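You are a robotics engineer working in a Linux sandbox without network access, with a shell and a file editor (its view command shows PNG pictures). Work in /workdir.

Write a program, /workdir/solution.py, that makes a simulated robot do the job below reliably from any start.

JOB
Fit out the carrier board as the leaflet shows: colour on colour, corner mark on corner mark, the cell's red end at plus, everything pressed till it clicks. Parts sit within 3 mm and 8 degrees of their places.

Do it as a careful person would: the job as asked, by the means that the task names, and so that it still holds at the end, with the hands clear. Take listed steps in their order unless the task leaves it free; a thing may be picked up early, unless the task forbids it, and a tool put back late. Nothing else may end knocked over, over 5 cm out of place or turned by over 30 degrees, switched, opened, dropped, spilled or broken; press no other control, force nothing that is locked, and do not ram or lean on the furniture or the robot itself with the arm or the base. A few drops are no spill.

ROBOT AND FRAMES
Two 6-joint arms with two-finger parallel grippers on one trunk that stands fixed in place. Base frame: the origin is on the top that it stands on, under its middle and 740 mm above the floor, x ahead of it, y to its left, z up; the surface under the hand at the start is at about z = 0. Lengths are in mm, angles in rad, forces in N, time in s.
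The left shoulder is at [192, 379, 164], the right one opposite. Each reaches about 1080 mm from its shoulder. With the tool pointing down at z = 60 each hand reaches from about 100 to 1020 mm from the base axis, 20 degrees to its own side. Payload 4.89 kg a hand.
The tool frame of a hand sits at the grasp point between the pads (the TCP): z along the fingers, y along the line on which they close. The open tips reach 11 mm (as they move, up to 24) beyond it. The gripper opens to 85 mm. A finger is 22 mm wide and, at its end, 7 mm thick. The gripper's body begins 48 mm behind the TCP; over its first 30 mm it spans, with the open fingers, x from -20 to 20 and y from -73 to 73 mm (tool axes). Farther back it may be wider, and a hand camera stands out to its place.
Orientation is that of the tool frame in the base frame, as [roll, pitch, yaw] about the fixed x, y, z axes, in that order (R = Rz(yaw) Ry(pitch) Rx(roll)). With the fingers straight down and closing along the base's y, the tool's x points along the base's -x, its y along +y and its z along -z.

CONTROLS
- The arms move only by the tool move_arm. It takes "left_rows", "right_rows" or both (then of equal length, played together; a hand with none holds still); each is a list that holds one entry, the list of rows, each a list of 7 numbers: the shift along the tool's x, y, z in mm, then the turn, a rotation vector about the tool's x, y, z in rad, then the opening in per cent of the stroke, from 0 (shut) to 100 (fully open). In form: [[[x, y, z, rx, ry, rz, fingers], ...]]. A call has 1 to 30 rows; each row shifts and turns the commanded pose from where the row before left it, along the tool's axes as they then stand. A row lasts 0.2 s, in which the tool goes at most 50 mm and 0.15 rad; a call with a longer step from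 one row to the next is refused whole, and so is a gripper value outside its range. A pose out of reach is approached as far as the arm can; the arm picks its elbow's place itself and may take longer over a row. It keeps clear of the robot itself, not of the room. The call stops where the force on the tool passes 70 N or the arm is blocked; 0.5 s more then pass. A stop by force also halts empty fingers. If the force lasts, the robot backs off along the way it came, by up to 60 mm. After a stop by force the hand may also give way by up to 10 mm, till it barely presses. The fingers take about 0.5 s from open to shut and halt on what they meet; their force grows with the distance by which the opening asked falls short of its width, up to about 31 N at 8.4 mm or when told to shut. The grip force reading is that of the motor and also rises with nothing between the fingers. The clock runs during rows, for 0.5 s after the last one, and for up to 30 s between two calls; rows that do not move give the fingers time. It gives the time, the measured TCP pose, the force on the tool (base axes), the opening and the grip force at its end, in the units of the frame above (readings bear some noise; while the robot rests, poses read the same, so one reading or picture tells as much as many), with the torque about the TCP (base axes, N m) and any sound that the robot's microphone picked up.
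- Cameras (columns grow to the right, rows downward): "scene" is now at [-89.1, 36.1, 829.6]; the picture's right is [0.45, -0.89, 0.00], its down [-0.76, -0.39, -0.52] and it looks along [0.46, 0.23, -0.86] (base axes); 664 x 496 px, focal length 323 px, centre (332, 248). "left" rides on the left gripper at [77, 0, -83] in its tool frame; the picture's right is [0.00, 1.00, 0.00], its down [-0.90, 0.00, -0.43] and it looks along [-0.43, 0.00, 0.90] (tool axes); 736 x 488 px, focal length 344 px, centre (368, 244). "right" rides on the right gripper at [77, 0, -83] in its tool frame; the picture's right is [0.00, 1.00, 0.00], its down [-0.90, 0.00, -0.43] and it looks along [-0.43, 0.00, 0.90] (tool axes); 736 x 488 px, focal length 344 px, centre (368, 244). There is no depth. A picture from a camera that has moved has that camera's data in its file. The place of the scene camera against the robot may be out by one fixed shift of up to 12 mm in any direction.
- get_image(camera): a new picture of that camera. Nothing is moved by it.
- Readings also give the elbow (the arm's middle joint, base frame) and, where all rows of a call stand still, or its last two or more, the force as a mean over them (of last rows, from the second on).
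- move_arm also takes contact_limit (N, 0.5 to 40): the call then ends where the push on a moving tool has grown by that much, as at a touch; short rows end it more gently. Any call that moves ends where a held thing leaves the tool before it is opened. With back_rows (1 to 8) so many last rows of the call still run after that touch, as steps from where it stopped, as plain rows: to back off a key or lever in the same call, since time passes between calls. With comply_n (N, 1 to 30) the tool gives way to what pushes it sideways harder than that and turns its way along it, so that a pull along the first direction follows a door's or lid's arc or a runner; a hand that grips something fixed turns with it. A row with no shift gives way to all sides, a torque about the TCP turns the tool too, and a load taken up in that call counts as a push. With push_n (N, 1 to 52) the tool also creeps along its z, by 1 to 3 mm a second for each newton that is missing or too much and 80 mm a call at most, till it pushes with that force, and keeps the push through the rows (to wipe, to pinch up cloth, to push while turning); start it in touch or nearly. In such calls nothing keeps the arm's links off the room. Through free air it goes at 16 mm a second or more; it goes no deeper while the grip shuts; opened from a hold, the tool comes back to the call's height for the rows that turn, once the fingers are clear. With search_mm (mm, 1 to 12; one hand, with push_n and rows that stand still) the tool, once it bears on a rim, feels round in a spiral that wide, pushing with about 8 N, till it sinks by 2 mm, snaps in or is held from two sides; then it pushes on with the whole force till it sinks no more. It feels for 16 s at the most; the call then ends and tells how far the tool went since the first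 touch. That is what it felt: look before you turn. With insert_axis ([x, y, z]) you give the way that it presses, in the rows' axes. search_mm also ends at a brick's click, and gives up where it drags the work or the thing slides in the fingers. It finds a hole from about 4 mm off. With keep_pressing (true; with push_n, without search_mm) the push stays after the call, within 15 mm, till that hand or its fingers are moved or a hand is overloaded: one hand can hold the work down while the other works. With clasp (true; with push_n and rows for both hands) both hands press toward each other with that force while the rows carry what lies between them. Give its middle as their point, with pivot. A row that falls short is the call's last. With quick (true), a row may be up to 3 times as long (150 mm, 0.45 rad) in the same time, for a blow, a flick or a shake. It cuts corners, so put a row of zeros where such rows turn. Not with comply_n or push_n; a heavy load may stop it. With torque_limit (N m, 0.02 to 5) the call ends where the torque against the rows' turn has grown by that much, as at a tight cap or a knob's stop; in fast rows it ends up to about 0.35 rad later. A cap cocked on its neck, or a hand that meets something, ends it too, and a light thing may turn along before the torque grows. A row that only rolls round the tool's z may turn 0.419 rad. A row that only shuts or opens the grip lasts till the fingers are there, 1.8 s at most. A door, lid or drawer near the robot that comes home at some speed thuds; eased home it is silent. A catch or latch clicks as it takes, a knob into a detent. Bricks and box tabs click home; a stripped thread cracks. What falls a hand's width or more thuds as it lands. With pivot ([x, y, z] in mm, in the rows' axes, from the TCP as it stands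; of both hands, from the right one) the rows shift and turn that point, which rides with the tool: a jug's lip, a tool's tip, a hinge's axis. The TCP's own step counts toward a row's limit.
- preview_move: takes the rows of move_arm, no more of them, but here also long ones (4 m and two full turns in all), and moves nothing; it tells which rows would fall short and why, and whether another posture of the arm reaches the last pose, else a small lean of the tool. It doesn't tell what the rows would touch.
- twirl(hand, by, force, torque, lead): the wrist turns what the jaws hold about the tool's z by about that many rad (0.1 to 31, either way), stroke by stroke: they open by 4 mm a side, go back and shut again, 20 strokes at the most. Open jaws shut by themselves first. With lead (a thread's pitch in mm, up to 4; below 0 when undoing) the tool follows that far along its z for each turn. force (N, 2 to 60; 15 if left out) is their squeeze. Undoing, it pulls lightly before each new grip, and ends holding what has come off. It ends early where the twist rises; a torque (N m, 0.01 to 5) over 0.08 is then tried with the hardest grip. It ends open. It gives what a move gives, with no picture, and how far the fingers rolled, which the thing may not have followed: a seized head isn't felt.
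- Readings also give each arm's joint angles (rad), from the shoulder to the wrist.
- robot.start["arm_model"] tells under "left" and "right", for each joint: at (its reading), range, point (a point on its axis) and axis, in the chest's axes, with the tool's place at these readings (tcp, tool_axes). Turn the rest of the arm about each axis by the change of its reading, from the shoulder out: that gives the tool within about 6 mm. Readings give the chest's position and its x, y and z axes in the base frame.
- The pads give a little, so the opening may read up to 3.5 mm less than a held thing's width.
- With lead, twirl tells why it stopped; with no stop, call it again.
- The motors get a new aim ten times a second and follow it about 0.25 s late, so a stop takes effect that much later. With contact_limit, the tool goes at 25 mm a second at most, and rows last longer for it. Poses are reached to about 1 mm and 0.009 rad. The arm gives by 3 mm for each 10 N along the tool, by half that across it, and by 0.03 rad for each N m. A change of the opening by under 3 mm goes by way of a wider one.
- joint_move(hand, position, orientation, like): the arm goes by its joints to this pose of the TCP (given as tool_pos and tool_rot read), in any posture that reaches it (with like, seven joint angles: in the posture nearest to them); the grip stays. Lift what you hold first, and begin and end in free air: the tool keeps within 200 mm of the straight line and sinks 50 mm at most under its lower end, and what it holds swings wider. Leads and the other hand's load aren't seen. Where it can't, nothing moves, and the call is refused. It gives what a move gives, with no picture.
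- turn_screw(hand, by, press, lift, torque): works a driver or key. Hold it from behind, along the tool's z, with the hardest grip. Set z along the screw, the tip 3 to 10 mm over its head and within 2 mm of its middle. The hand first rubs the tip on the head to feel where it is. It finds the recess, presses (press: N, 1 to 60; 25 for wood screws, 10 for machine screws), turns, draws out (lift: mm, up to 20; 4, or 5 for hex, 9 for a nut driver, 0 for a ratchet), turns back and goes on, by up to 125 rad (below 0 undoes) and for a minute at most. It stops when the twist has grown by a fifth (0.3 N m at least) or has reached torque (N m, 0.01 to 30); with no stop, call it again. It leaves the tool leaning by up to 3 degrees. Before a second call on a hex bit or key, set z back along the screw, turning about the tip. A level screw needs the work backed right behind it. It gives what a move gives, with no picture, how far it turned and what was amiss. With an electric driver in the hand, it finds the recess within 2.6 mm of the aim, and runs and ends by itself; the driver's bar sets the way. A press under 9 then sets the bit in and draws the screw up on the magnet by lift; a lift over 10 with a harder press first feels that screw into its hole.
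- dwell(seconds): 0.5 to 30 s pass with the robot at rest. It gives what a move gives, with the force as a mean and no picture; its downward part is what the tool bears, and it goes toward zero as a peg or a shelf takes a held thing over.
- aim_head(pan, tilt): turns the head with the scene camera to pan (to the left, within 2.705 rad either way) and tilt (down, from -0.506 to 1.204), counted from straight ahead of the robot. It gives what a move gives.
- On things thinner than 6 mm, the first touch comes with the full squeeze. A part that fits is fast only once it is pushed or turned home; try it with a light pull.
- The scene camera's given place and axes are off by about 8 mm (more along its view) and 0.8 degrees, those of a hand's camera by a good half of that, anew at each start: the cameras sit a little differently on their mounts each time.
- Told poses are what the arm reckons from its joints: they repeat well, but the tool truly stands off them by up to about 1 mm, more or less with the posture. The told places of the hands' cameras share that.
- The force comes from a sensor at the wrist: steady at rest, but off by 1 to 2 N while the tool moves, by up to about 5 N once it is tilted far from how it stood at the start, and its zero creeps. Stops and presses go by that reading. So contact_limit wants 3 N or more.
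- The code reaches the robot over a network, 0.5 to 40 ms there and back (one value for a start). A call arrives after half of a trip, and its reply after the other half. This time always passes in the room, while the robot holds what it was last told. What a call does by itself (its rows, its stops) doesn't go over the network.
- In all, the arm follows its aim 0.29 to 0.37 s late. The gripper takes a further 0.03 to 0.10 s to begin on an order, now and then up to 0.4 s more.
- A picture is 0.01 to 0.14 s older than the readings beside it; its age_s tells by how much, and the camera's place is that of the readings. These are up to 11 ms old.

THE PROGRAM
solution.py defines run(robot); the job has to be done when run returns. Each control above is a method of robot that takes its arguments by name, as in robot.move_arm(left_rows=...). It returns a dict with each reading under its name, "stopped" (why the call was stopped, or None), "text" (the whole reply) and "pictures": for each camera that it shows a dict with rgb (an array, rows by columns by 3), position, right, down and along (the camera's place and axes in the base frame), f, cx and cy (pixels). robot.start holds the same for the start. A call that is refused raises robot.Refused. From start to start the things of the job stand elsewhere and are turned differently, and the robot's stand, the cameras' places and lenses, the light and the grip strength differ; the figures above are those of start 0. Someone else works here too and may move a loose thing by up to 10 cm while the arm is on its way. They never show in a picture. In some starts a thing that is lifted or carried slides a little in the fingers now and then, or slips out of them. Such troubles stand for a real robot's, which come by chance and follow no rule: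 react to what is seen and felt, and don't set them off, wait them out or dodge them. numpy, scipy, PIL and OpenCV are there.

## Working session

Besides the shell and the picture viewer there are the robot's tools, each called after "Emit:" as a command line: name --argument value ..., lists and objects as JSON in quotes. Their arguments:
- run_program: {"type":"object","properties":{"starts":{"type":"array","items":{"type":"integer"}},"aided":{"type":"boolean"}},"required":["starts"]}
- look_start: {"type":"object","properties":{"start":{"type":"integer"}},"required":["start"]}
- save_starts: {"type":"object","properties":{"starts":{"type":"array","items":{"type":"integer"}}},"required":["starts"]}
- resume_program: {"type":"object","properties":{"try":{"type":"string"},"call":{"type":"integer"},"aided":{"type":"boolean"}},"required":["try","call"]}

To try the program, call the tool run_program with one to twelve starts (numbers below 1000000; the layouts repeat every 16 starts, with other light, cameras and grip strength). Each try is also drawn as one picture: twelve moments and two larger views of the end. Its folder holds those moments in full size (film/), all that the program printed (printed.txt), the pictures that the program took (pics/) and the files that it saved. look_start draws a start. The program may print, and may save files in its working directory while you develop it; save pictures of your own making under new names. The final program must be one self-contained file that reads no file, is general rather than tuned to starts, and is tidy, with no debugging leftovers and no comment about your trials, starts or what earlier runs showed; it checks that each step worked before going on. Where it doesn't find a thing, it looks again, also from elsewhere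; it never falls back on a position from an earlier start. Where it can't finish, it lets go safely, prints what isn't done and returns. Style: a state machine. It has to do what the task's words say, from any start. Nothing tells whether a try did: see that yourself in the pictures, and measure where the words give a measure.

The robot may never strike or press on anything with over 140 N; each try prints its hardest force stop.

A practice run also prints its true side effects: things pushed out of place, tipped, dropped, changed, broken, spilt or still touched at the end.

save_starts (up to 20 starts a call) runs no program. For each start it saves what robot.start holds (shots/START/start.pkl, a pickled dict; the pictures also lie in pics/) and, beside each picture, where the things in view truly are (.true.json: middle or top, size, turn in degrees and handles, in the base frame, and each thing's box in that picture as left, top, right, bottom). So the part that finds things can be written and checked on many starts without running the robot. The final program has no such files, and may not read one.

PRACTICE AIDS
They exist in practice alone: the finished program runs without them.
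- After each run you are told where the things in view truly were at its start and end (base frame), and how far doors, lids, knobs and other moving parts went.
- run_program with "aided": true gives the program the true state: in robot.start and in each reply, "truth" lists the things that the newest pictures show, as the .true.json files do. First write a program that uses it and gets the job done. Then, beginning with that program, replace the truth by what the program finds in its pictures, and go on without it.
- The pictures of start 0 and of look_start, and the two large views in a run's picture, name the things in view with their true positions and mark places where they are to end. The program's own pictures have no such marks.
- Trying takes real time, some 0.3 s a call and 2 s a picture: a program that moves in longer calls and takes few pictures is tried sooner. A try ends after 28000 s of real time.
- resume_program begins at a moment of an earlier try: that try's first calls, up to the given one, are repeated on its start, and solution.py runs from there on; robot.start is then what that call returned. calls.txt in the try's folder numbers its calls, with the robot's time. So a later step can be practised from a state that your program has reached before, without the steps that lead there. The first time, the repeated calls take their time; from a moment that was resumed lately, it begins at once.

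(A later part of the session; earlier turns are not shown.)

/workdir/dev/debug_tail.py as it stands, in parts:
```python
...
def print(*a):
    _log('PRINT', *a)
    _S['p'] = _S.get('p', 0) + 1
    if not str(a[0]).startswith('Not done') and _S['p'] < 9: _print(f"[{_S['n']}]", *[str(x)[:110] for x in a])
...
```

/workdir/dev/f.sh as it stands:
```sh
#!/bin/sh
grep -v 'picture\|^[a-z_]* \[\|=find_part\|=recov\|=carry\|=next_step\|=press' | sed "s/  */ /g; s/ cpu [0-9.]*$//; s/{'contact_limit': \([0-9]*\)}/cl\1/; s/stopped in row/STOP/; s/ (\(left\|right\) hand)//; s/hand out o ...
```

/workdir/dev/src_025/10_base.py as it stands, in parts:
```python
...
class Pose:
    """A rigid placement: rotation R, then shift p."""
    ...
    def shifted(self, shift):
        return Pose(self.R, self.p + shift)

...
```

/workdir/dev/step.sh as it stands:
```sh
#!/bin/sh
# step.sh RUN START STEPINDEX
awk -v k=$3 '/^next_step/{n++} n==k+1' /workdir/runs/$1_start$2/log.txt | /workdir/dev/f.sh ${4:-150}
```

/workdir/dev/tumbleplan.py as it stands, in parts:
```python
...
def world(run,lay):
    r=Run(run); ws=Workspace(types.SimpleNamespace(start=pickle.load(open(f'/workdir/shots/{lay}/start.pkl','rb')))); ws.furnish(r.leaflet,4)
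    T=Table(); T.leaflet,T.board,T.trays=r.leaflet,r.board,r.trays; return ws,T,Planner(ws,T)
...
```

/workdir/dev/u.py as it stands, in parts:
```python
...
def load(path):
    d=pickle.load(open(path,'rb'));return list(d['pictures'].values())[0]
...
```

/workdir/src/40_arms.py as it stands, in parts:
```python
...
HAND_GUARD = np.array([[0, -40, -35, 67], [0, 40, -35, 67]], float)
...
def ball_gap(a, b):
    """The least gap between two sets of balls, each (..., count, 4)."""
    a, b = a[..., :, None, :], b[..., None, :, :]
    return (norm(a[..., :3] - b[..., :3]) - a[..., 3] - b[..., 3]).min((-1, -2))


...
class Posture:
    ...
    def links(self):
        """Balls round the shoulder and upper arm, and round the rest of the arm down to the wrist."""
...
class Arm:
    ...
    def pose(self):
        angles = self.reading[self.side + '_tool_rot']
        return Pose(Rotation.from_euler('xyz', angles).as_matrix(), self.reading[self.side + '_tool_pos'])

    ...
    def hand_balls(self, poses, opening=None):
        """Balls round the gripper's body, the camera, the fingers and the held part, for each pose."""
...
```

```bash
cd /workdir; sed -n 1395,2423p runs/031_start74/log.txt | grep -v PREVIEW | grep -v "^find_part\|=find_part\|picture" | cut -c1-230 | awk 'NR<=75' ; sed -n 2423,13305p runs/031_start74/log.txt | grep " r n" | awk '{k=$4$5$6; if(k!=p){print; p=k}}' | cut -c1-200 | head -8
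```

```text
next_step [blue cap] t=2211.5
 =next_step cpu 0.0
inspect [yellow cap] t=2211.5
   974 r n30 [ 249.9 -407.    75.8] F [-0.5  1.   0.8] w19.7/20.0 g0 
   975 r n5 [ 236.3 -475.2   75.7] F [-0.5  1.   0.7] w19.7/20.0 g0 
   978 r n15 [ 272.1 -467.   103.4] F [-1.1  0.7  1. ] w19.7/20.0 g0 
 =inspect yellow cap:0.70<[ 164.4 -465.    -0.5] y-16.5 t0.0> ERR [ 0.4 -1.  -0.5] yaw 0.0 tt 0  near ['motion sensor:0.21'] cpu 3.3
choose_grasp [yellow cap] t=2224.9
 =choose_grasp left ROUND cost 7.3 w14 open 22 lean -30 [ 6.4  0.  -2. ] <[ 355.9 -313.8    4.5] y30.0 t0.0> cpu 2.6
pick [yellow cap] t=2224.9
   981 r n12 [ 530.6 -324.4  224.1] F [-0.6  0.4  1.1] w19.7/20.0 g0 
 =pick cpu 1.7
PRINT pick: the left arm finds no clear way
recover [yellow cap] t=2233.7
   994 l n1 [296.4 663.9 225.2] F [-0.4  0.9 -0.6] w21.9/22.0 g0 
 =recover cpu 0.0
inspect [yellow cap] t=2236.5
   996 r n22 [ 237.1 -476.9   73. ] F [-0.5  1.   1.2] w19.7/20.0 g0 
   999 r n15 [ 270.5 -492.9  100.5] F [-1.3  0.8  0.7] w19.7/20.0 g0 
 =inspect yellow cap:0.70<[ 164.  -464.7   -1. ] y-18.7 t0.0> ERR [-0.  -0.7 -1. ] yaw 0.0 tt 0  near ['motion sensor:0.21'] cpu 1.6
choose_grasp [yellow cap] t=2245.7
 =choose_grasp right ROUND cost 12.5 w14 open 22 lean -45 [ 8.  0. -2.] <[ 375.9 -313.5    4.5] y60.0 t0.0> cpu 3.0
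pick [yellow cap] t=2245.7
 =pick cpu 0.7
PRINT pick: the right arm finds no clear way
recover [yellow cap] t=2245.7
   1013 r n1 [ 270.5 -492.9  100.5] F [-1.3  0.2  0.5] w21.6/22.0 g0 
 =recover cpu 0.0
inspect [yellow cap] t=2251.9
   1015 r n15 [ 236.3 -475.4   74.2] F [-0.5  0.6  1.5] w21.6/22.0 g0 
   1018 r n15 [ 270.1 -493.3  100.1] F [-0.7  0.5  0.8] w21.6/22.0 g0 
 =inspect yellow cap:0.68<[ 164.3 -464.9   -0.8] y-22.6 t0.0> ERR [ 0.3 -0.9 -0.8] yaw 0.0 tt 0  near ['motion sensor:0.21'] cpu 3.5
choose_grasp [yellow cap] t=2259.7
 =choose_grasp left ROUND cost 18.0 w14 open 22 lean -30 [ 8.  0. -2.] <[ 355.9 -313.8    4.5] y30.0 t0.0> cpu 3.3
pick [yellow cap] t=2259.7
   1021 r n11 [ 531.2 -325.5  383.9] F [-0.9  0.1  0.4] w21.6/22.0 g0 
 =pick cpu 1.7
PRINT pick: the left arm finds no clear way
recover [yellow cap] t=2269.2
   1034 l n1 [296.4 663.9 225.2] F [-0.6  0.9 -0.2] w21.9/22.0 g0 
 =recover cpu 0.0
inspect [yellow cap] t=2271.4
   1036 r n26 [ 237.  -476.    73.8] F [-0.3  0.3  1.2] w21.6/22.0 g0 
   1039 r n15 [ 270.5 -493.6   98.7] F [-0.8  0.4  0.5] w21.6/22.0 g0 
 =inspect yellow cap:0.67<[ 164.1 -464.7   -1. ] y21.8 t0.0> ERR [ 0.1 -0.7 -1. ] yaw 0.0 tt 0  near ['motion sensor:0.21'] cpu 3.4
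choose_grasp [yellow cap] t=2281.3
 =choose_grasp right ROUND cost 22.6 w14 open 22 lean -45 [ 8.  0. -2.] <[ 375.9 -313.5    4.5] y60.0 t0.0> cpu 3.0
pick [yellow cap] t=2281.3
   1042 r n26 [ 173.6 -470.6   73.6] F [-0.1  0.4  1. ] w21.6/22.0 g0 
   1044 r n3 [ 173.3 -470.6   65.9] F [-0.1  0.4  1. ] w21.6/22.0 g0  right hand out of reach, approached as far as the arm can: row 1 (row 1: the arm would meet the robot's body; short by 5.0 mm and 0.0 rad)
 =pick score=0.50 short=38.24 within=0 <[ 164.8 -465.2   -1. ] y-38.2 t0.0> ERR [ 0.8 -1.2 -1. ] yaw 0.0 tt 0 cpu 0.1
PRINT pick: the fingers did not get down beside the part
recover [yellow cap] t=2294.0
   1045 r n2 [ 173.6 -470.7   69.2] F [-0.1  0.5  0.7] w21.6/22.0 g0  right hand out of reach, approached as far as the arm can: row 1 (row 1: the arm would meet the robot's body; short by 4.0 mm and 0.0 rad)
 =recover cpu 0.0
inspect [yellow cap] t=2294.9
   1047 r n17 [ 215.6 -551.5  109.2] F [-0.9  0.8  0.9] w21.6/22.0 g0 
   1050 r n25 [ 235.8 -475.8   73.3] F [-0.6 -0.2  1. ] w21.6/22.0 g0 
 =inspect yellow cap:0.69<[ 164.4 -464.7   -1.1] y28.5 t0.0> ERR [ 0.4 -0.7 -1.1] yaw 0.0 tt 0  near ['motion sensor:0.21'] cpu 4.1
choose_grasp [yellow cap] t=2305.2
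 =choose_grasp left ROUND cost 23.8 w14 open 22 lean -30 [ 6.4  0.  -2. ] <[ 355.9 -313.8    4.5] y30.0 t0.0> cpu 3.1
pick [yellow cap] t=2305.2
   1053 r n12 [ 529.2 -323.7  224.4] F [-0.6  0.   0.7] w21.6/22.0 g0 
 =pick cpu 1.8
PRINT pick: the left arm finds no clear way
recover [yellow cap] t=2315.3
   1066 l n1 [296.4 664.  225.2] F [ 0.1  0.9 -0.2] w21.9/22.0 g0 
 =recover cpu 0.0
inspect [yellow cap] t=2317.5
   1068 r n14 [ 236.5 -475.1   73.3] F [-0.3  0.9  1.1] w21.6/22.0 g0 
   1071 r n15 [ 271.5 -467.1  102.8] F [-0.9  0.9  1.1] w21.6/22.0 g0 
 =inspect yellow cap:0.67<[ 164.6 -464.8   -0.6] y-25.5 t0.0> ERR [ 0.6 -0.8 -0.6] yaw 0.0 tt 0  near ['motion sensor:0.21'] cpu 3.9
choose_grasp [yellow cap] t=2325.1
 =choose_grasp left ROUND cost 27.7 w14 open 22 lean -30 [ 4.8  0.  -2. ] <[ 355.9 -313.8    4.5] y30.0 t0.0> cpu 3.5
pick [yellow cap] t=2325.1
   2015 r n30 [ 173.1 -471.8   58.7] F [-1.   0.7  1. ] w21.6/22.0 g0  right hand out of reach, approached as far as the arm can: row 1 (row 1: the arm would meet the robot's body; short by 13.0 mm an
   2727 r n30 [ 173.2 -471.7   58.7] F [-0.5  1.3  1.2] w21.6/22.0 g0  right hand out of reach, approached as far as the arm can: row 1 (row 1: the arm would meet the robot's body; short by 13.0 mm an
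   2931 r n30 [ 173.1 -471.8   58.7] F [-0.4  0.9  1. ] w21.6/22.0 g0  right hand out of reach, approached as far as the arm can: row 1 (row 1: the arm would meet the robot's body; short by 13.0 mm an
   3164 r n30 [ 173.2 -471.7   58.7] F [-0.3  0.9  1. ] w21.6/22.0 g0  right hand out of reach, approached as far as the arm can: row 1 (row 1: the arm would meet the robot's body; short by 13.0 mm an
   3247 r n30 [ 173.1 -471.8   58.7] F [-0.4  1.3  0.9] w21.6/22.0 g0  right hand out of reach, approached as far as the arm can: row 1 (row 1: the arm would meet the robot's body; short by 13.0 mm an
   5103 r n30 [ 173.2 -471.8   58.7] F [-0.8  0.8  0.7] w21.6/22.0 g0  right hand out of reach, approached as far as the arm can: row 1 (row 1: the arm would meet the robot's body; short by 13.0 mm an
   5109 r n30 [ 173.1 -471.7   58.7] F [-0.4  1.   0.8] w21.6/22.0 g0  right hand out of reach, approached as far as the arm can: row 1 (row 1: the arm would meet the robot's body; short by 13.0 mm an
   5143 r n30 [ 173.2 -471.7   58.7] F [-0.6  0.7  0.6] w21.6/22.0 g0  right hand out of reach, approached as far as the arm can: row 1 (row 1: the arm would meet the robot's body; short by 13.0 mm an
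```

```bash
cd /workdir; sed -n 1395,2423p runs/031_start74/log.txt | grep -v PREVIEW | grep -v "^find_part\|=find_part\|picture" | cut -c1-260 | grep -n "" | sed -n '150,185p' ; sed -n 2423,13305p runs/031_start74/log.txt | grep " r n" | grep -v "58.7\]" | head -3 | cut -c1-250; grep PREVIEW runs/031_start74/log.txt | sed -n '1,6p;300,303p' | cut -c1-250; sed -n 1175,1180p runs/031_start74/calls.txt | cut -c1-400
```

```text
150: =inspect yellow cap:0.62<[ 164.4 -465.    -0.7] y-1.1 t0.0> ERR [ 0.4 -1.  -0.7] yaw 0.0 tt 0  near ['motion sensor:0.21'] cpu 2.0
151:choose_grasp [yellow cap] t=2484.2
152: =choose_grasp right ROUND cost 51.1 w14 open 22 lean 45 [-6.4  0.  -2. ] <[ 375.9 -313.5    4.5] y-150.0 t0.0> cpu 3.5
153:pick [yellow cap] t=2484.2
154:   1188 r n12 [ 174.8 -473.    72.5] F [-1.   0.   1.1] w21.6/22.0 g0 
155:   1190 r n3 [ 173.4 -472.5   67.9] F [-0.4  0.5  1.3] w21.6/22.0 g0  right hand out of reach, approached as far as the arm can: row 1 (row 1: the arm would meet the robot's body; short by 7.0 mm and 0.0 rad)
156: =pick score=0.79 short=41.01 within=0 <[ 164.2 -465.1   -0.7] y148.9 t0.0> ERR [ 0.2 -1.1 -0.7] yaw 0.0 tt 0 cpu 0.1
157:PRINT pick: the fingers did not get down beside the part
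158:recover [yellow cap] t=2492.7
159:   1191 r n2 [ 173.5 -472.6   73.2] F [-0.8  0.6  1. ] w21.6/22.0 g0  right hand out of reach, approached as far as the arm can: row 2 (row 2: the arm would meet the robot's body; short by 5.0 mm and 0.0 rad)
160: =recover cpu 0.0
161:   1193 r n15 [ 279.2 -401.6  200.5] F [-1.3 -0.3  0.9] w21.6/22.0 g0 
162:   1196 r n14 [ 260.9 -351.3  183.2] F [-1.2 -0.1  1.3] w21.6/22.0 g0 
163:inspect [yellow cap] t=2505.7
164:   1199 r n21 [ 236.1 -476.4   74.7] F [-1.3  0.4  1.2] w21.6/22.0 g0 
165:   1202 r n15 [ 270.7 -493.2  100.1] F [-1.1  0.1  0.6] w21.6/22.0 g0 
166: =inspect yellow cap:0.65<[ 164.5 -464.9   -0.7] y-44.4 t0.0> ERR [ 0.5 -0.9 -0.7] yaw 0.0 tt 0  near ['motion sensor:0.21'] cpu 1.5
167:choose_grasp [yellow cap] t=2515.4
168: =choose_grasp left ROUND cost 55.7 w14 open 22 lean -30 [ 6.4  0.  -2. ] <[ 355.9 -313.8    4.5] y30.0 t0.0> cpu 3.2
169:pick [yellow cap] t=2515.4
170:   1205 r n11 [ 529.9 -324.8  224.4] F [-1.6 -0.3  0.7] w21.6/22.0 g0 
171:   1214 r n3 [ 540.5 -420.4  224.6] F [-1.3 -0.3  0.5] w21.6/22.0 g0 
172:   1217 r n3 [ 531.  -324.5  224.4] F [-1.1 -0.9  1. ] w21.6/22.0 g0 
173:   1220 r n3 [ 540.1 -420.3  223.1] F [-1.2  0.1  0.8] w21.6/22.0 g0 
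174:   1224 r n5 [ 530.5 -323.6  383.3] F [-1.7 -0.1  0.4] w21.6/22.0 g0 
175: =pick cpu 2.4
176:PRINT pick: the left arm finds no clear way
177:recover [yellow cap] t=2530.1
178:   1226 l n1 [298.8 664.1 223.7] F [-1.   0.9 -0.3] w21.9/22.0 g0 
179: =recover cpu 0.0
180:   1228 l n30 [ 246.9 -186.1  200.3] F [-0.6  0.5  0. ] w21.9/22.0 g0 
181:   1229 l n7 [ 229.1 -379.3  197.5] F [-0.6  0.9 -0.4] w21.9/22.0 g0 
182:inspect [yellow cap] t=2542.6
183:   1232 l n30 [307.7 513.2 219.8] F [ 0.1  0.9 -0.1] w21.9/22.0 g0 
184:   1233 l n5 [299.  663.6 227.3] F [-0.1  0.6 -0.3] w21.9/22.0 g0 
185:   1235 r n26 [ 236.7 -474.7   74.2] F [-0.9  0.4  1.4] w21.6/22.0 g0 
   14012 r n30 [ 173.2 -471.7   59.6] F [-0.5  1.3  0.4] w21.6/22.0 g0  right hand out of reach, approached as far as the arm can: row 1 (row 1: the arm would meet the robot's body; short by 12.0 mm and 0.0 rad)
   14014 r n21 [ 586.4 -366.5  280.6] F [-0.5  0.7  0.1] w21.6/22.0 g0 
   14017 r n30 [ 266.9 -530.3  280.1] F [-0.1  1.1 -0.3] w21.6/22.0 g0 
   982 PREVIEW (row 17: the arm would meet the robot's body; short by 71.0 mm and 0.052 rad; no clear posture reach
   983 PREVIEW (row 17: the arm would meet the robot's body; short by 71.0 mm and 0.052 rad; no clear posture reach
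   984 PREVIEW (row 20: the arm would meet the robot's body; short by 48.0 mm and 0.035 rad; no clear posture reach
   985 PREVIEW (row 20: the arm would meet the robot's body; short by 51.0 mm and 0.035 rad; no clear posture reach
   986 PREVIEW (row 18: the arm would meet the robot's body; short by 61.0 mm and 0.052 rad; no clear posture reach
   987 PREVIEW (row 18: the arm would meet the robot's body; short by 71.0 mm and 0.052 rad; no clear posture reach
   1508 PREVIEW (row 1: the arm would meet the robot's body; short by 13.0 mm and 0.0 rad; another posture of the ar
   1509 PREVIEW (row 1: the arm would meet the robot's body; short by 13.0 mm and 0.0 rad; another posture of the ar
   1510 PREVIEW (row 1: the arm would meet the robot's body; short by 13.0 mm and 0.0 rad; another posture of the ar
   1511 PREVIEW (row 1: the arm would meet the robot's body; short by 13.0 mm and 0.0 rad; another posture of the ar
1175 2455.2 s move_arm
1176 2455.2 s get_image
1177 2461.6 s preview_move
1178 2468.2 s move_arm
1179 2469.8 s move_arm
1180 2469.8 s preview_move
```

```bash
cd /workdir; awk '$1+0>=1236 && $1+0<=1262' runs/031_start74/log.txt | cut -c1-330; grep -n "^   1240 \|^   1243 " runs/031_start74/log.txt | head; grep -A8 "^   1238 " runs/031_start74/log.txt | cut -c1-200; awk '$1+0>=14008 && $1+0<=14014' runs/031_start74/log.txt | cut -c1-330;
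```

```text
   1236 picture right
   1238 r n15 [ 268.7 -491.4   99.6] F [-1.5  0.4  0.5] w21.6/22.0 g0 
   1239 picture right
   1241 r n26 [ 174.3 -472.1   72.3] F [-0.6  0.9  1. ] w21.6/22.0 g0 
   1242 picture right
   1243 r n3 [ 173.1 -471.7   54.9] F [-1.   0.4  1.5] w21.6/22.0 g0  right hand out of reach, approached as far as the arm can: row 2 (row 2: the arm would meet the robot's body; short by 4.0 mm and 0.0 rad)
   1244 r n3 [ 173.  -471.9   57.9] F [-0.7  0.4  1.1] w21.6/22.0 g0  right hand out of reach, approached as far as the arm can: row 1 (row 1: the arm would meet the robot's body; short by 5.0 mm and 0.0 rad)
   1246 r n30 [ 173.1 -471.8   58.7] F [-0.8  0.4  0.9] w21.6/22.0 g0  right hand out of reach, approached as far as the arm can: row 1 (row 1: the arm would meet the robot's body; short by 13.0 mm and 0.0 rad)
   1247 PREVIEW (row 1: the arm would meet the robot's body; short by 13.0 mm and 0.0 rad; another posture of the ar
   1248 PREVIEW (row 1: the arm would meet the robot's body; short by 13.0 mm and 0.0 rad; another posture of the ar
   1249 PREVIEW (row 1: the arm would meet the robot's body; short by 44.0 mm and 0.087 rad; another posture of the 
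   1250 PREVIEW (row 1: the arm would meet the robot's body; short by 13.0 mm and 0.0 rad; another posture of the ar
   1251 PREVIEW (row 1: the arm would meet the robot's body; short by 13.0 mm and 0.0 rad; another posture of the ar
   1252 PREVIEW (row 1: the arm would meet the robot's body; short by 40.0 mm and 0.087 rad; another posture of the 
   1254 r n30 [ 173.1 -471.8   58.7] F [-0.7  0.6  0.9] w21.6/22.0 g0  right hand out of reach, approached as far as the arm can: row 1 (row 1: the arm would meet the robot's body; short by 13.0 mm and 0.0 rad)
   1256 r n30 [ 173.1 -471.8   58.7] F [-0.7  0.3  0.9] w21.6/22.0 g0  right hand out of reach, approached as far as the arm can: row 1 (row 1: the arm would meet the robot's body; short by 13.0 mm and 0.0 rad)
   1257 PREVIEW (row 1: the arm would meet the robot's body; short by 13.0 mm and 0.0 rad; another posture of the ar
   1258 PREVIEW (row 1: the arm would meet the robot's body; short by 13.0 mm and 0.0 rad; another posture of the ar
   1259 PREVIEW (row 1: the arm would meet the robot's body; short by 13.0 mm and 0.0 rad; another posture of the ar
   1260 PREVIEW (row 1: the arm would meet the robot's body; short by 13.0 mm and 0.0 rad; another posture of the ar
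   1261 PREVIEW (row 1: the arm would meet the robot's body; short by 13.0 mm and 0.0 rad; another posture of the ar
   1262 PREVIEW (row 1: the arm would meet the robot's body; short by 13.0 mm and 0.0 rad; another posture of the ar
1772:   1243 r n3 [ 173.1 -471.7   54.9] F [-1.   0.4  1.5] w21.6/22.0 g0  right hand out of reach, approached as far as the arm can: row 2 (row 2: the arm would meet the robot's body; short by 4.0 mm and 0.0 rad)
   1238 r n15 [ 268.7 -491.4   99.6] F [-1.5  0.4  0.5] w21.6/22.0 g0 
   1239 picture right
 =inspect yellow cap:0.69<[ 164.5 -464.8   -0.8] y21.6 t0.0> ERR [ 0.5 -0.8 -0.8] yaw 0.0 tt 0  near ['motion sensor:0.21'] cpu 1.9
choose_grasp [yellow cap] t=2566.3
 =choose_grasp right ROUND cost 63.8 w14 open 22 lean -45 [ 8.  0. -2.] <[ 375.9 -313.5    4.5] y60.0 t0.0> cpu 3.9
pick [yellow cap] t=2566.3
   1241 r n26 [ 174.3 -472.1   72.3] F [-0.6  0.9  1. ] w21.6/22.0 g0 
   1242 picture right
   1243 r n3 [ 173.1 -471.7   54.9] F [-1.   0.4  1.5] w21.6/22.0 g0  right hand out of reach, approached as far as the arm can: row 2 (row 2: the arm would meet the robot's body; short by 4.0 mm and 
   14008 l n30 [297.9 635.2 227.5] F [-0.1  1.  -1. ] w21.9/22.0 g0 
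   14009 l n1 [296.7 664.2 224.5] F [-0.5  0.9 -0.6] w21.9/22.0 g0 
   14010 PREVIEW (row 1: the arm would meet the robot's body; short by 12.0 mm and 0.0 rad; another posture of the ar
   14012 r n30 [ 173.2 -471.7   59.6] F [-0.5  1.3  0.4] w21.6/22.0 g0  right hand out of reach, approached as far as the arm can: row 1 (row 1: the arm would meet the robot's body; short by 12.0 mm and 0.0 rad)
   14014 r n21 [ 586.4 -366.5  280.6] F [-0.5  0.7  0.1] w21.6/22.0 g0 
```

```bash
cd /workdir; cat dev/lib.py | head -50; cat > dev/p74b.py <<'EOF'
from tumbleplan import *
ws,T,P=world('031_start74',74)
def comps(arm,poses,opening=22):
    posture = arm.posture(poses)
    (upper, lower), hand = posture.links(), arm.hand_balls(poses, opening)
    guard = np.array([np.column_stack([pose(HAND_GUARD[:, :3]), HAND_GUARD[:, 3]]) for pose in poses])
    return dict(stretch=posture.stretch,head=posture.heading,hp=ball_gap(hand, arm.pedestal) - 8, hu=ball_gap(hand, upper) - 10, gu=ball_gap(guard, upper[:, 4:]), gs=ball_gap(guard, upper[:, :4]) + 28, gp=ball_gap(guard,arm.pedestal),
                       wu=ball_gap(lower[:, -3:], upper) - 35, hl=ball_gap(hand, lower[:, :11]), ku=ball_gap(lower[:, 11:14], upper), fs=ball_gap(lower[:, 3:11], upper[:,:4]))
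import glob
for run in ['031_start74','028_start58','022_start42','022_start26']:
  print(run)
  for f in sorted(glob.glob(f'/workdir/runs/{run}/v*.pkl')):
    d=pickle.load(open(f,'rb'))
    if d['state']=='pick' and d['step']==15 and d['side']=='right':
        t=Pose(*d['tool']); a=ws.arms[1]
        print(f[-9:],t.p.round(),t.R[:,2].round(2),t.R[:,0].round(2),{k:[int(x) for x in v] for k,v in comps(a,[t,t.shifted(-Z*45)]).items()})
EOF
cd dev; python p74b.py | cut -c1-330
```

```text
import glob,pickle,sys,time
for f in sorted(glob.glob('/workdir/src/[0-9]*.py')): exec(compile(open(f).read(),f,'exec'),globals())
from u import mont
def draw(im,view,shape,pose,s=1,o=(0,0),col=(0,255,0)):
    ol=Outline(shape,pose,view)
    for q,t in zip(view.project(pose(ol.points)),ol.trust):
        q=(q-o)*s;cv2.circle(im,(int(round(q[0])),int(round(q[1]))),1,col if t>.5 else (255,0,255),-1)
def crop(view,shape,pose,n=330,k=1.4,dots=True):
    c=pose(shape.centre);uv=view.project(c);r=shape.radius*k*view.f/view.camera.local(c)[2];s=n/2/r;o=uv-r
    im=cv2.warpAffine(view.rgb,np.array([[s,0,-s*o[0]],[0,s,-s*o[1]]]),(n,n),flags=cv2.INTER_CUBIC)
    if dots:draw(im,view,shape,pose,s,o)
    return im
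KINDS=list(dict.fromkeys(k for k,_,_ in STEPS))
NAMES={'blue disp':'display','black pro':'processor','teal radi':'radio','red pulse':'pulse sensor','purple mo':'motion sensor','grey buzz':'buzzer','orange vi':'motor','yellow cl':'clock','white cha':'charger','green ter':'terminal block','knurled s':'knob','green but':'green cap','blue butt':'blue cap','yellow bu':'yellow cap','red butto':'red cap','blue lith':'cell'}
def kind_of(t):
    n=NAMES.get(t['name'][:9]);return next((k for k in KINDS if k.name==n),None)
import os
class Run:
    def __init__(s,name):
        s.dir=sorted(glob.glob(f'/workdir/runs/{name}*'))[0]
        w=pickle.load(open(s.dir+'/world.pkl','rb')) if os.path.exists(s.dir+'/world.pkl') else dict(lens={},leaflet=None,board=None,trays=[])
        s.lens={k:Lens() for k in ('left','right','scene')}
        for k,(R,p,b) in w['lens'].items(): s.lens[k]=Lens(Pose(R,p),b)
        P=lambda q:q and Pose(*q)
        s.leaflet,s.board,s.trays=P(w['leaflet']),P(w['board']),[P(t) for t in w['trays']]
        s.ids=sorted(int(f[-8:-4]) for f in glob.glob(s.dir+'/v*.pkl'))
    def raw(s,n): return pickle.load(open(f'{s.dir}/v{n:04d}.pkl','rb'))
    def view(s,n):
        d=s.raw(n);pic=dict(d['picture'],rgb=cv2.imdecode(d['picture']['rgb'],1))
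        v=View(pic,s.lens[d['side']]);v.hidden=cv2.resize(d['hidden'],v.hidden.shape[::-1],interpolation=cv2.INTER_NEAREST)
        d.pop('picture');v.d=d;v.n=n;return v
    def views(s,*states): return [v for v in map(s.view,s.ids) if v.d['state'] in states]
def true_pose(t):
    k=kind_of(t);p=Pose.flat(0,0,0,np.radians(t['yaw']))
    return Pose(p.R,np.append((np.array(t['centre'])-p(k.shape.centre))[:2],t['foot_top_z'][0]))
031_start74
v1043.pkl [ 174. -471.   74.] [-0.56  0.44 -0.71] [ 0.56 -0.43 -0.71] {'stretch': [239, 214], 'head': [-1, -1], 'hp': [9, 11], 'hu': [21, 43], 'gu': [6, 34], 'gs': [18, 45], 'gp': [-2, -3], 'wu': [41, 42], 'hl': [85, 85], 'ku': [106, 85], 'fs': [115, 92]}
v1101.pkl [ 175. -475.   70.] [-0.45  0.55 -0.71] [ 0.46 -0.54 -0.71] {'stretch': [237, 212], 'head': [-1, -1], 'hp': [9, 10], 'hu': [20, 42], 'gu': [3, 32], 'gs': [17, 45], 'gp': [-7, -8], 'wu': [37, 39], 'hl': [90, 90], 'ku': [104, 83], 'fs': [112, 90]}
v1189.pkl [ 175. -473.   72.] [-0.6   0.36 -0.71] [-0.61  0.36  0.7 ] {'stretch': [240, 215], 'head': [0, 0], 'hp': [13, 10], 'hu': [5, 1], 'gu': [12, 39], 'gs': [22, 49], 'gp': [4, 3], 'wu': [46, 47], 'hl': [62, 62], 'ku': [106, 86], 'fs': [115, 93]}
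v1242.pkl [ 174. -472.   72.] [-0.55  0.44 -0.71] [ 0.56 -0.44 -0.7 ] {'stretch': [239, 214], 'head': [-1, -1], 'hp': [10, 12], 'hu': [23, 45], 'gu': [8, 36], 'gs': [20, 47], 'gp': [-1, -1], 'wu': [42, 44], 'hl': [85, 85], 'ku': [106, 85], 'fs': [115, 92]}
028_start58
v1492.pkl [ 177. -469.   74.] [-0.63  0.32 -0.71] [ 0.63 -0.32 -0.71] {'stretch': [241, 216], 'head': [0, 0], 'hp': [14, 16], 'hu': [26, 48], 'gu': [13, 39], 'gs': [22, 49], 'gp': [5, 5], 'wu': [47, 48], 'hl': [82, 82], 'ku': [107, 87], 'fs': [116, 95]}
v1575.pkl [ 176. -472.   71.] [-0.58  0.4  -0.7 ] [-0.58  0.4   0.71] {'stretch': [241, 217], 'head': [0, 0], 'hp': [12, 12], 'hu': [5, 1], 'gu': [12, 39], 'gs': [23, 50], 'gp': [2, 1], 'wu': [46, 47], 'hl': [65, 65], 'ku': [107, 87], 'fs': [116, 95]}
v1593.pkl [ 370. -312.   76.] [ 0.01 -0.   -1.  ] [-0.6  0.8 -0. ] {'stretch': [250, 225], 'head': [0, 0], 'hp': [163, 163], 'hu': [132, 135], 'gu': [153, 165], 'gs': [163, 176], 'gp': [141, 141], 'wu': [144, 138], 'hl': [106, 106], 'ku': [115, 95], 'fs': [124, 103]}
022_start42
v0612.pkl [ 176. -473.   72.] [-0.64  0.46 -0.62] [-0.49  0.37  0.79] {'stretch': [259, 239], 'head': [0, 0], 'hp': [12, 13], 'hu': [19, 17], 'gu': [18, 45], 'gs': [29, 56], 'gp': [4, 4], 'wu': [59, 63], 'hl': [67, 67], 'ku': [123, 106], 'fs': [132, 115]}
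v0631.pkl [ 374. -315.   75.] [ 0.01  0.01 -1.  ] [-0.88  0.47 -0.  ] {'stretch': [252, 227], 'head': [0, 0], 'hp': [156, 156], 'hu': [110, 114], 'gu': [171, 183], 'gs': [181, 192], 'gp': [154, 154], 'wu': [147, 141], 'hl': [107, 107], 'ku': [116, 96], 'fs': [126, 104]}
022_start26
v0569.pkl [ 177. -472.   71.] [-0.56  0.53 -0.64] [-0.42  0.48  0.77] {'stretch': [253, 232], 'head': [-1, -1], 'hp': [10, 11], 'hu': [7, 5], 'gu': [15, 43], 'gs': [28, 56], 'gp': [-2, -2], 'wu': [52, 56], 'hl': [74, 74], 'ku': [118, 100], 'fs': [127, 109]}
v0587.pkl [ 374. -312.   76.] [ 0. -0. -1.] [ 0.19 -0.98  0.  ] {'stretch': [254, 230], 'head': [0, 0], 'hp': [165, 164], 'hu': [147, 155], 'gu': [147, 160], 'gs': [160, 172], 'gp': [143, 143], 'wu': [149, 143], 'hl': [101, 101], 'ku': [118, 98], 'fs': [128, 106]}
```

```bash
cd /workdir; dev/step.sh 028 58 4 | grep "choose_grasp\|=inspect\|=pick\|PRINT\|=align" | cut -c1-200 | head -12; grep -m3 "=inspect motion" runs/031_start74/log.txt | cut -c1-200; sed -n '/^class Kind/,/^STEPS/p' src/20_shapes.py | head -120; grep -n "spins" src/20_shapes.py
```

```text
 =inspect motion sensor:0.71<[243.3 329.5 4.1] y-95.5 t0.0> ERR [-0.7 0.5 0.1] yaw -0.5 tt 0
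 =choose_grasp
PRINT choose_grasp: the fingers cannot get at the motion sensor
 =inspect motion sensor:0.73<[243.3 329.4 3.8] y-95.4 t0.0> ERR [-0.7 0.4 -0.2] yaw -0.4 tt 0
 =choose_grasp
PRINT choose_grasp: the fingers cannot get at the motion sensor
 =inspect motion sensor:0.71<[243.5 329.5 4. ] y-95.5 t0.0> ERR [-0.5 0.5 -0. ] yaw -0.5 tt 0
 =choose_grasp right ROUND cost 18.4 w24 open 32 lean -15 [-9. 0. 1.] <[369.4 287.3 4.5] y-120.0 t0.0>
 =pick score=0.75 short=0.62 within=2.95 <[243.5 329.5 4. ] y-95.1 t0.0> ERR [-0.5 0.5 -0. ] yaw -0.1 tt 0
 =inspect motion sensor:0.65<[368.6 287.4 3.3] y-118.8 t0.0> ERR [-0.4 0.4 -0.7] yaw 0.2 tt 0
 =choose_grasp left direct cost 1.0 w24 open 32 lean 0 [ 0. 0. -5.] <[70. 52. 0.4] y-0.0 t0.0>
 =pick score=0.80 short=0.46 within=6.00 <[368.6 287.6 3.3] y-118.7 t0.0> ERR [-0.4 0.6 -0.7] yaw 0.3 tt 0
 =inspect motion sensor:0.68<[243.6 329.6   4. ] y-95.6 t0.0> ERR [-0.4  0.6 -0. ] yaw -0.6 tt 0  near [] cpu 26.9
 =inspect motion sensor:0.71<[243.4 329.4   3.8] y-95.6 t0.0> ERR [-0.6  0.4 -0.2] yaw -0.6 tt 0  near [] cpu 2.2
 =inspect motion sensor:0.71<[243.4 329.5   3.9] y-95.6 t0.0> ERR [-0.6  0.5 -0.1] yaw -0.6 tt 0  near [] cpu 2.3
class Kind:
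    """A sort of part. Its shape stands upright on z = 0, turned as it sits on the board."""
    name: str
    shape: Shape
    seat: float         # height of its foot above the board when it is home
    rest: float         # the same when it has been set into its socket but not pressed
    entry: float        # the same when it just clears its socket
    hold: float         # the level at which the fingers bear on it
    depths: tuple       # how far the fingertips may reach past that level, the best first
    push: float         # a force that is enough to click it home
    deck: float         # the level at which the fingertips press on it
    spread: float = 0   # their opening then; a module rocks in its socket, so it is pressed along both headers


PCB_LOW, PCB_TOP = 9.0, 10.1
ALL_ROUND = np.arange(24) * PI / 12
BOARD_TOP = 18.0


def module(name, paint, width, length, *fittings):
    inset, leg, mark = (0.9, 6.3, 'black') if paint in ('yellow', 'white') else (0.2, 7.5, 'white')
    prisms = [box(0, 0, width, length, PCB_LOW, PCB_TOP, paint),
              box(3 - width / 2, 0, 4, length - 5, 0, PCB_LOW, 'black'),
              box(width / 2 - 3, 0, 4, length - 10, 0, PCB_LOW, 'black'),
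              corner_mark(inset - width / 2, length / 2 - inset, leg, PCB_TOP, mark), *fittings]
    spread = np.clip(np.ptp(fittings[0].top[:, 0]) + 2.5, 13, 21)
    return Kind(name, Shape(prisms), 0.4, 5.4, 8.4, 9.3, (5, 3.2, 1.8), 28, PCB_TOP, spread)


def chip(y, width, length, top, paint):
    return box(0, y, width, length, PCB_TOP, top, paint)


def cap(paint):
    shape = Shape([drum(0, 0, 14, 0, 10, paint)], axis=Z, spins=ALL_ROUND)
    return Kind(paint + ' cap', shape, 4.4, 5.2, 9.5, 7, (4.5, 2.5, 0.5), 15, 10)


def knob():
    """Bare metal: bright where it faces up, dull elsewhere."""
    def shape(ends, side, lying=None):
        prisms = [drum(0, 0, 16, 15, 16, ends), drum(0, 0, 17.6, 0, 15, side), drum(0, 0, 17.6, -0.05, 0, ends)]
        return Shape(prisms, axis=Z, spins=ALL_ROUND, lying=lying)

    return Kind('knob', shape('silver', 'dull', shape('dull', 'silver')), 6.7, 8.0, 19.0, 10, (6, 3, 0), 12, 16)


def terminal_block():
    faces = [Pose(turn(Z * yaw) @ turn(X * PI / 2)) for yaw in (0, PI)]
    prisms = [box(0, 0, 20.7, 12.7, 8, 20, 'green'), box(0, 0, 19, 8, 0, 8, 'green')]
    for x in (-7.5, -2.5, 2.5, 7.5):
        prisms += [drum(x, 0, 3.6, 20, 20.1, 'silver'), *map(box(x, 13, 3.2, 4, 6.35, 6.4, 'black').placed, faces)]
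    return Kind('terminal block', Shape(prisms, spins=(0, PI)), 0.6, 2.0, 8.4, 14, (4, 1.5, -1), 16, 20)


def cell():
    standing = [drum(0, 0, 14, -24.6, 13.7, 'blue'), drum(0, 0, 14, 13.7, 23.5, 'red'),
                drum(0, 0, 5, 23.5, 24.8, 'silver')]
    prisms = Solid(standing).placed(Pose(turn(Y * PI / 2), Z * 7))
    return Kind('cell', Shape(prisms, axis=X, spins=(0, 0.3, -0.3)), 4.3, 9.0, 16.0, 7, (4, 2.5), 25, 14)


DISPLAY = module('display', 'blue', 42, 46, drum(0, -2, 35.5, PCB_TOP, 12.6, 'black'))
PROCESSOR = module('processor', 'black', 30, 52, chip(6, 18, 22, 13, 'silver'), chip(-22, 8, 6, 13, 'silver'))
RADIO = module('radio', 'teal', 24, 36, chip(4.2, 12, 15, 13, 'silver'))
PULSE = module('pulse sensor', 'red', 22, 30, chip(0, 9, 12, 12, 'black'))
MOTION = module('motion sensor', 'purple', 22, 24, chip(3, 7, 7, 11.3, 'black'))
BUZZER = module('buzzer', 'grey', 22, 22, drum(0, 0, 12, PCB_TOP, 19, 'black'))
MOTOR = module('motor', 'orange', 22, 28, drum(0, 0, 9.7, PCB_TOP, 13.3, 'silver'))
CLOCK = module('clock', 'yellow', 26, 26, chip(3, 7, 7, 11.3, 'black'), chip(-6, 7.5, 2.6, 13, 'silver'))
CHARGER = module('charger', 'white', 24, 32, chip(3, 7, 7, 11.3, 'black'), chip(-12, 8, 6, 13, 'silver'))
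TERMINAL = terminal_block()
KNOB = knob()
CELL = cell()

# The leaflet's steps in their order: each part with its place on the board.
STEPS = [(DISPLAY, 12, 52), (PROCESSOR, -52, 50), (RADIO, -106, 52),
108:    def __init__(self, prisms, spacing=1.5, axis=None, detail=20, spins=(0,), lying=None):
111:        self.spins = spins          # turns about that axis, or about z, after which it is as good as before
194:    shape = Shape([drum(0, 0, 14, 0, 10, paint)], axis=Z, spins=ALL_ROUND)
202:        return Shape(prisms, axis=Z, spins=ALL_ROUND, lying=lying)
212:    return Kind('terminal block', Shape(prisms, spins=(0, PI)), 0.6, 2.0, 8.4, 14, (4, 1.5, -1), 16, 20)
219:    return Kind('cell', Shape(prisms, axis=X, spins=(0, 0.3, -0.3)), 4.3, 9.0, 16.0, 7, (4, 2.5), 25, 14)
```

```bash
cd /workdir; dev/step.sh 031 73 6 200 | tail -22; grep -h "motor\|orange" runs/031_start73/printed.txt | head -3; cat dev/endtruth.py; cat dev/seatstats.py
```

```text
 =choose_grasp left direct cost 7.0 w22 open 30 lean 0 [13. -0. -5.] <[74. -6. 0.4] y-0.0 t0.0>
 244 l n26 [539.8 333.2 72.8] F [-0.6 0.4 0.6] w30.4/30.0 g0 
 246 l n3 [537.8 332.8 50.6] F [ 0.6 -0.1 0.7] w30.0/30.0 g0 
 247 l n9 [538. 332.1 28.4] F [0.1 0.3 0.8] w30.0/30.0 g0 cl5
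 248 l n3 [537.7 331.9 28.5] F [1.1 0.5 1.1] w22.0/17.0 g18 
 =pick score=0.82 short=0.94 within=5.74 <[523.7 341.4 1.5] y-130.2 t7.4> ERR [ 0.5 -0.9 -0.4] yaw -0.2 tt 7
 249 l n7 [537.6 331.5 77.4] F [0.2 0.2 0.2] w22.0/17.0 g18 
 251 l n21 [378.2 56.8 77. ] F [0.4 0.5 0.1] w22.0/17.0 g18 
 =align score=0.62 slid=0 <[363.8 56.2 48.2] y-89.3 t1.5> ERR [-0.4 -0.7 1.9] yaw -0.3 tt 5 moved [ 1.6 -0.2 0. ] [-0.1 -1.4 -0.1] home <[366.6 56.5 18.5] y-89.1 t0.0>
 254 l n3 [382.4 57.4 58.5] F [0. 0.2 0.6] w22.0/17.0 g18 
 255 l n5 [382.3 57.7 52.4] F [0.3 0.4 0.5] w22.0/17.0 g18 cl4 STOP 5: touch
 256 l n3 [382.5 56.9 52.5] F [ 0.5 -0.1 0. ] w27.9/28.0 g0 
 257 l n6 [382.3 56.5 97.5] F [ 0.2 0.4 -0.2] w27.9/28.0 g0 
 =insert short=0.50
 =check_seat score=0.92 <[367.5 56.9 23.4] y-89.2 t25.3> ERR [-0.3 -1.3 1.6] yaw 0.8 tt 27
 260 l n5 [361.6 56. 71.2] F [0.4 0.3 0.2] w12.7/13.0 g0 
 261 l n9 [366.1 56.4 58.6] F [-2.1 1.5 4.8] w12.7/13.0 g0 cl12
 262 l n6 [364.9 56.5 56.9] F [-3.7 0.5 24.2] w13.1/13.0 g0 {'push_n': 28.0}
 263 l n6 [364.1 57.2 54.7] F [0.2 0. 1. ] w12.7/13.0 g0 {'push_n': 2.0, 'comply_n': 1.5} heard: snap
 264 l n2 [363. 56.9 70.6] F [0.3 0.2 0.1] w12.7/13.0 g0 
 265 l n5 [366.4 57. 98.4] F [0.3 0.2 0.4] w50.0/50.0 g0 
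 =check_seat score=0.96 <[366.6 56.3 19.4] y-89.4 t1.2> ERR [ 0.6 -1.6 -0.8] yaw -0.4 tt 0
import sys,glob,pickle,numpy as np
for d in sorted(glob.glob(f'/workdir/runs/{sys.argv[1]}*')):
    last={}
    for f in sorted(glob.glob(d+'/v*.pkl'))[-14:]:
        for t in pickle.load(open(f,'rb'))['truth']:
            if t['centre'][2]>20 and 'leaflet' not in t['name']: last[t['name'],]=t
    print(d[-8:],len(last),[(k[0].split()[1],t['tilt'],t['foot_top_z']) for k,t in last.items() if (t['tilt']>1 and 'cell' not in k[0]) or t['foot_top_z'][0]>(19.4 if 'module' in k[0] or 'term' in k[0] else 25.9 if 'knob' in k[0] else 23.4)])
import re,glob,sys,collections,numpy as np
D=collections.defaultdict(list)
for f in sorted(glob.glob(f'/workdir/runs/{sys.argv[1]}*/log.txt')):
    last=None
    for l in open(f):
        m=re.match(r'check_seat \[(.*)\]',l)
        if m: nm=m.group(1)
        m=re.match(r' =check_seat score=([\d.]+) <\[(.*?)\] y(\S+) t([\d.]+)>(.*)',l)
        if m:
            tt=re.search(r'tt (\d+)',m.group(5))
            last=(nm,float(m.group(1)),float(m.group(2).split()[2]),float(m.group(4)),int(tt.group(1)) if tt else -1)
        if l.startswith('next_step') and last:
            D[last[0].split()[-1] if 'cap' in last[0] else last[0]].append(last[1:]); last=None
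for k,v in D.items():
    v=np.array(v); print(f'{k:15s} n{len(v)} score>={v[:,0].min():.2f} z',np.sort(v[:,1])[[0,len(v)//2,-2,-1]],'tilt',np.sort(v[:,2])[[len(v)//2,-2,-1]],'true',np.sort(v[:,3])[-3:])
```

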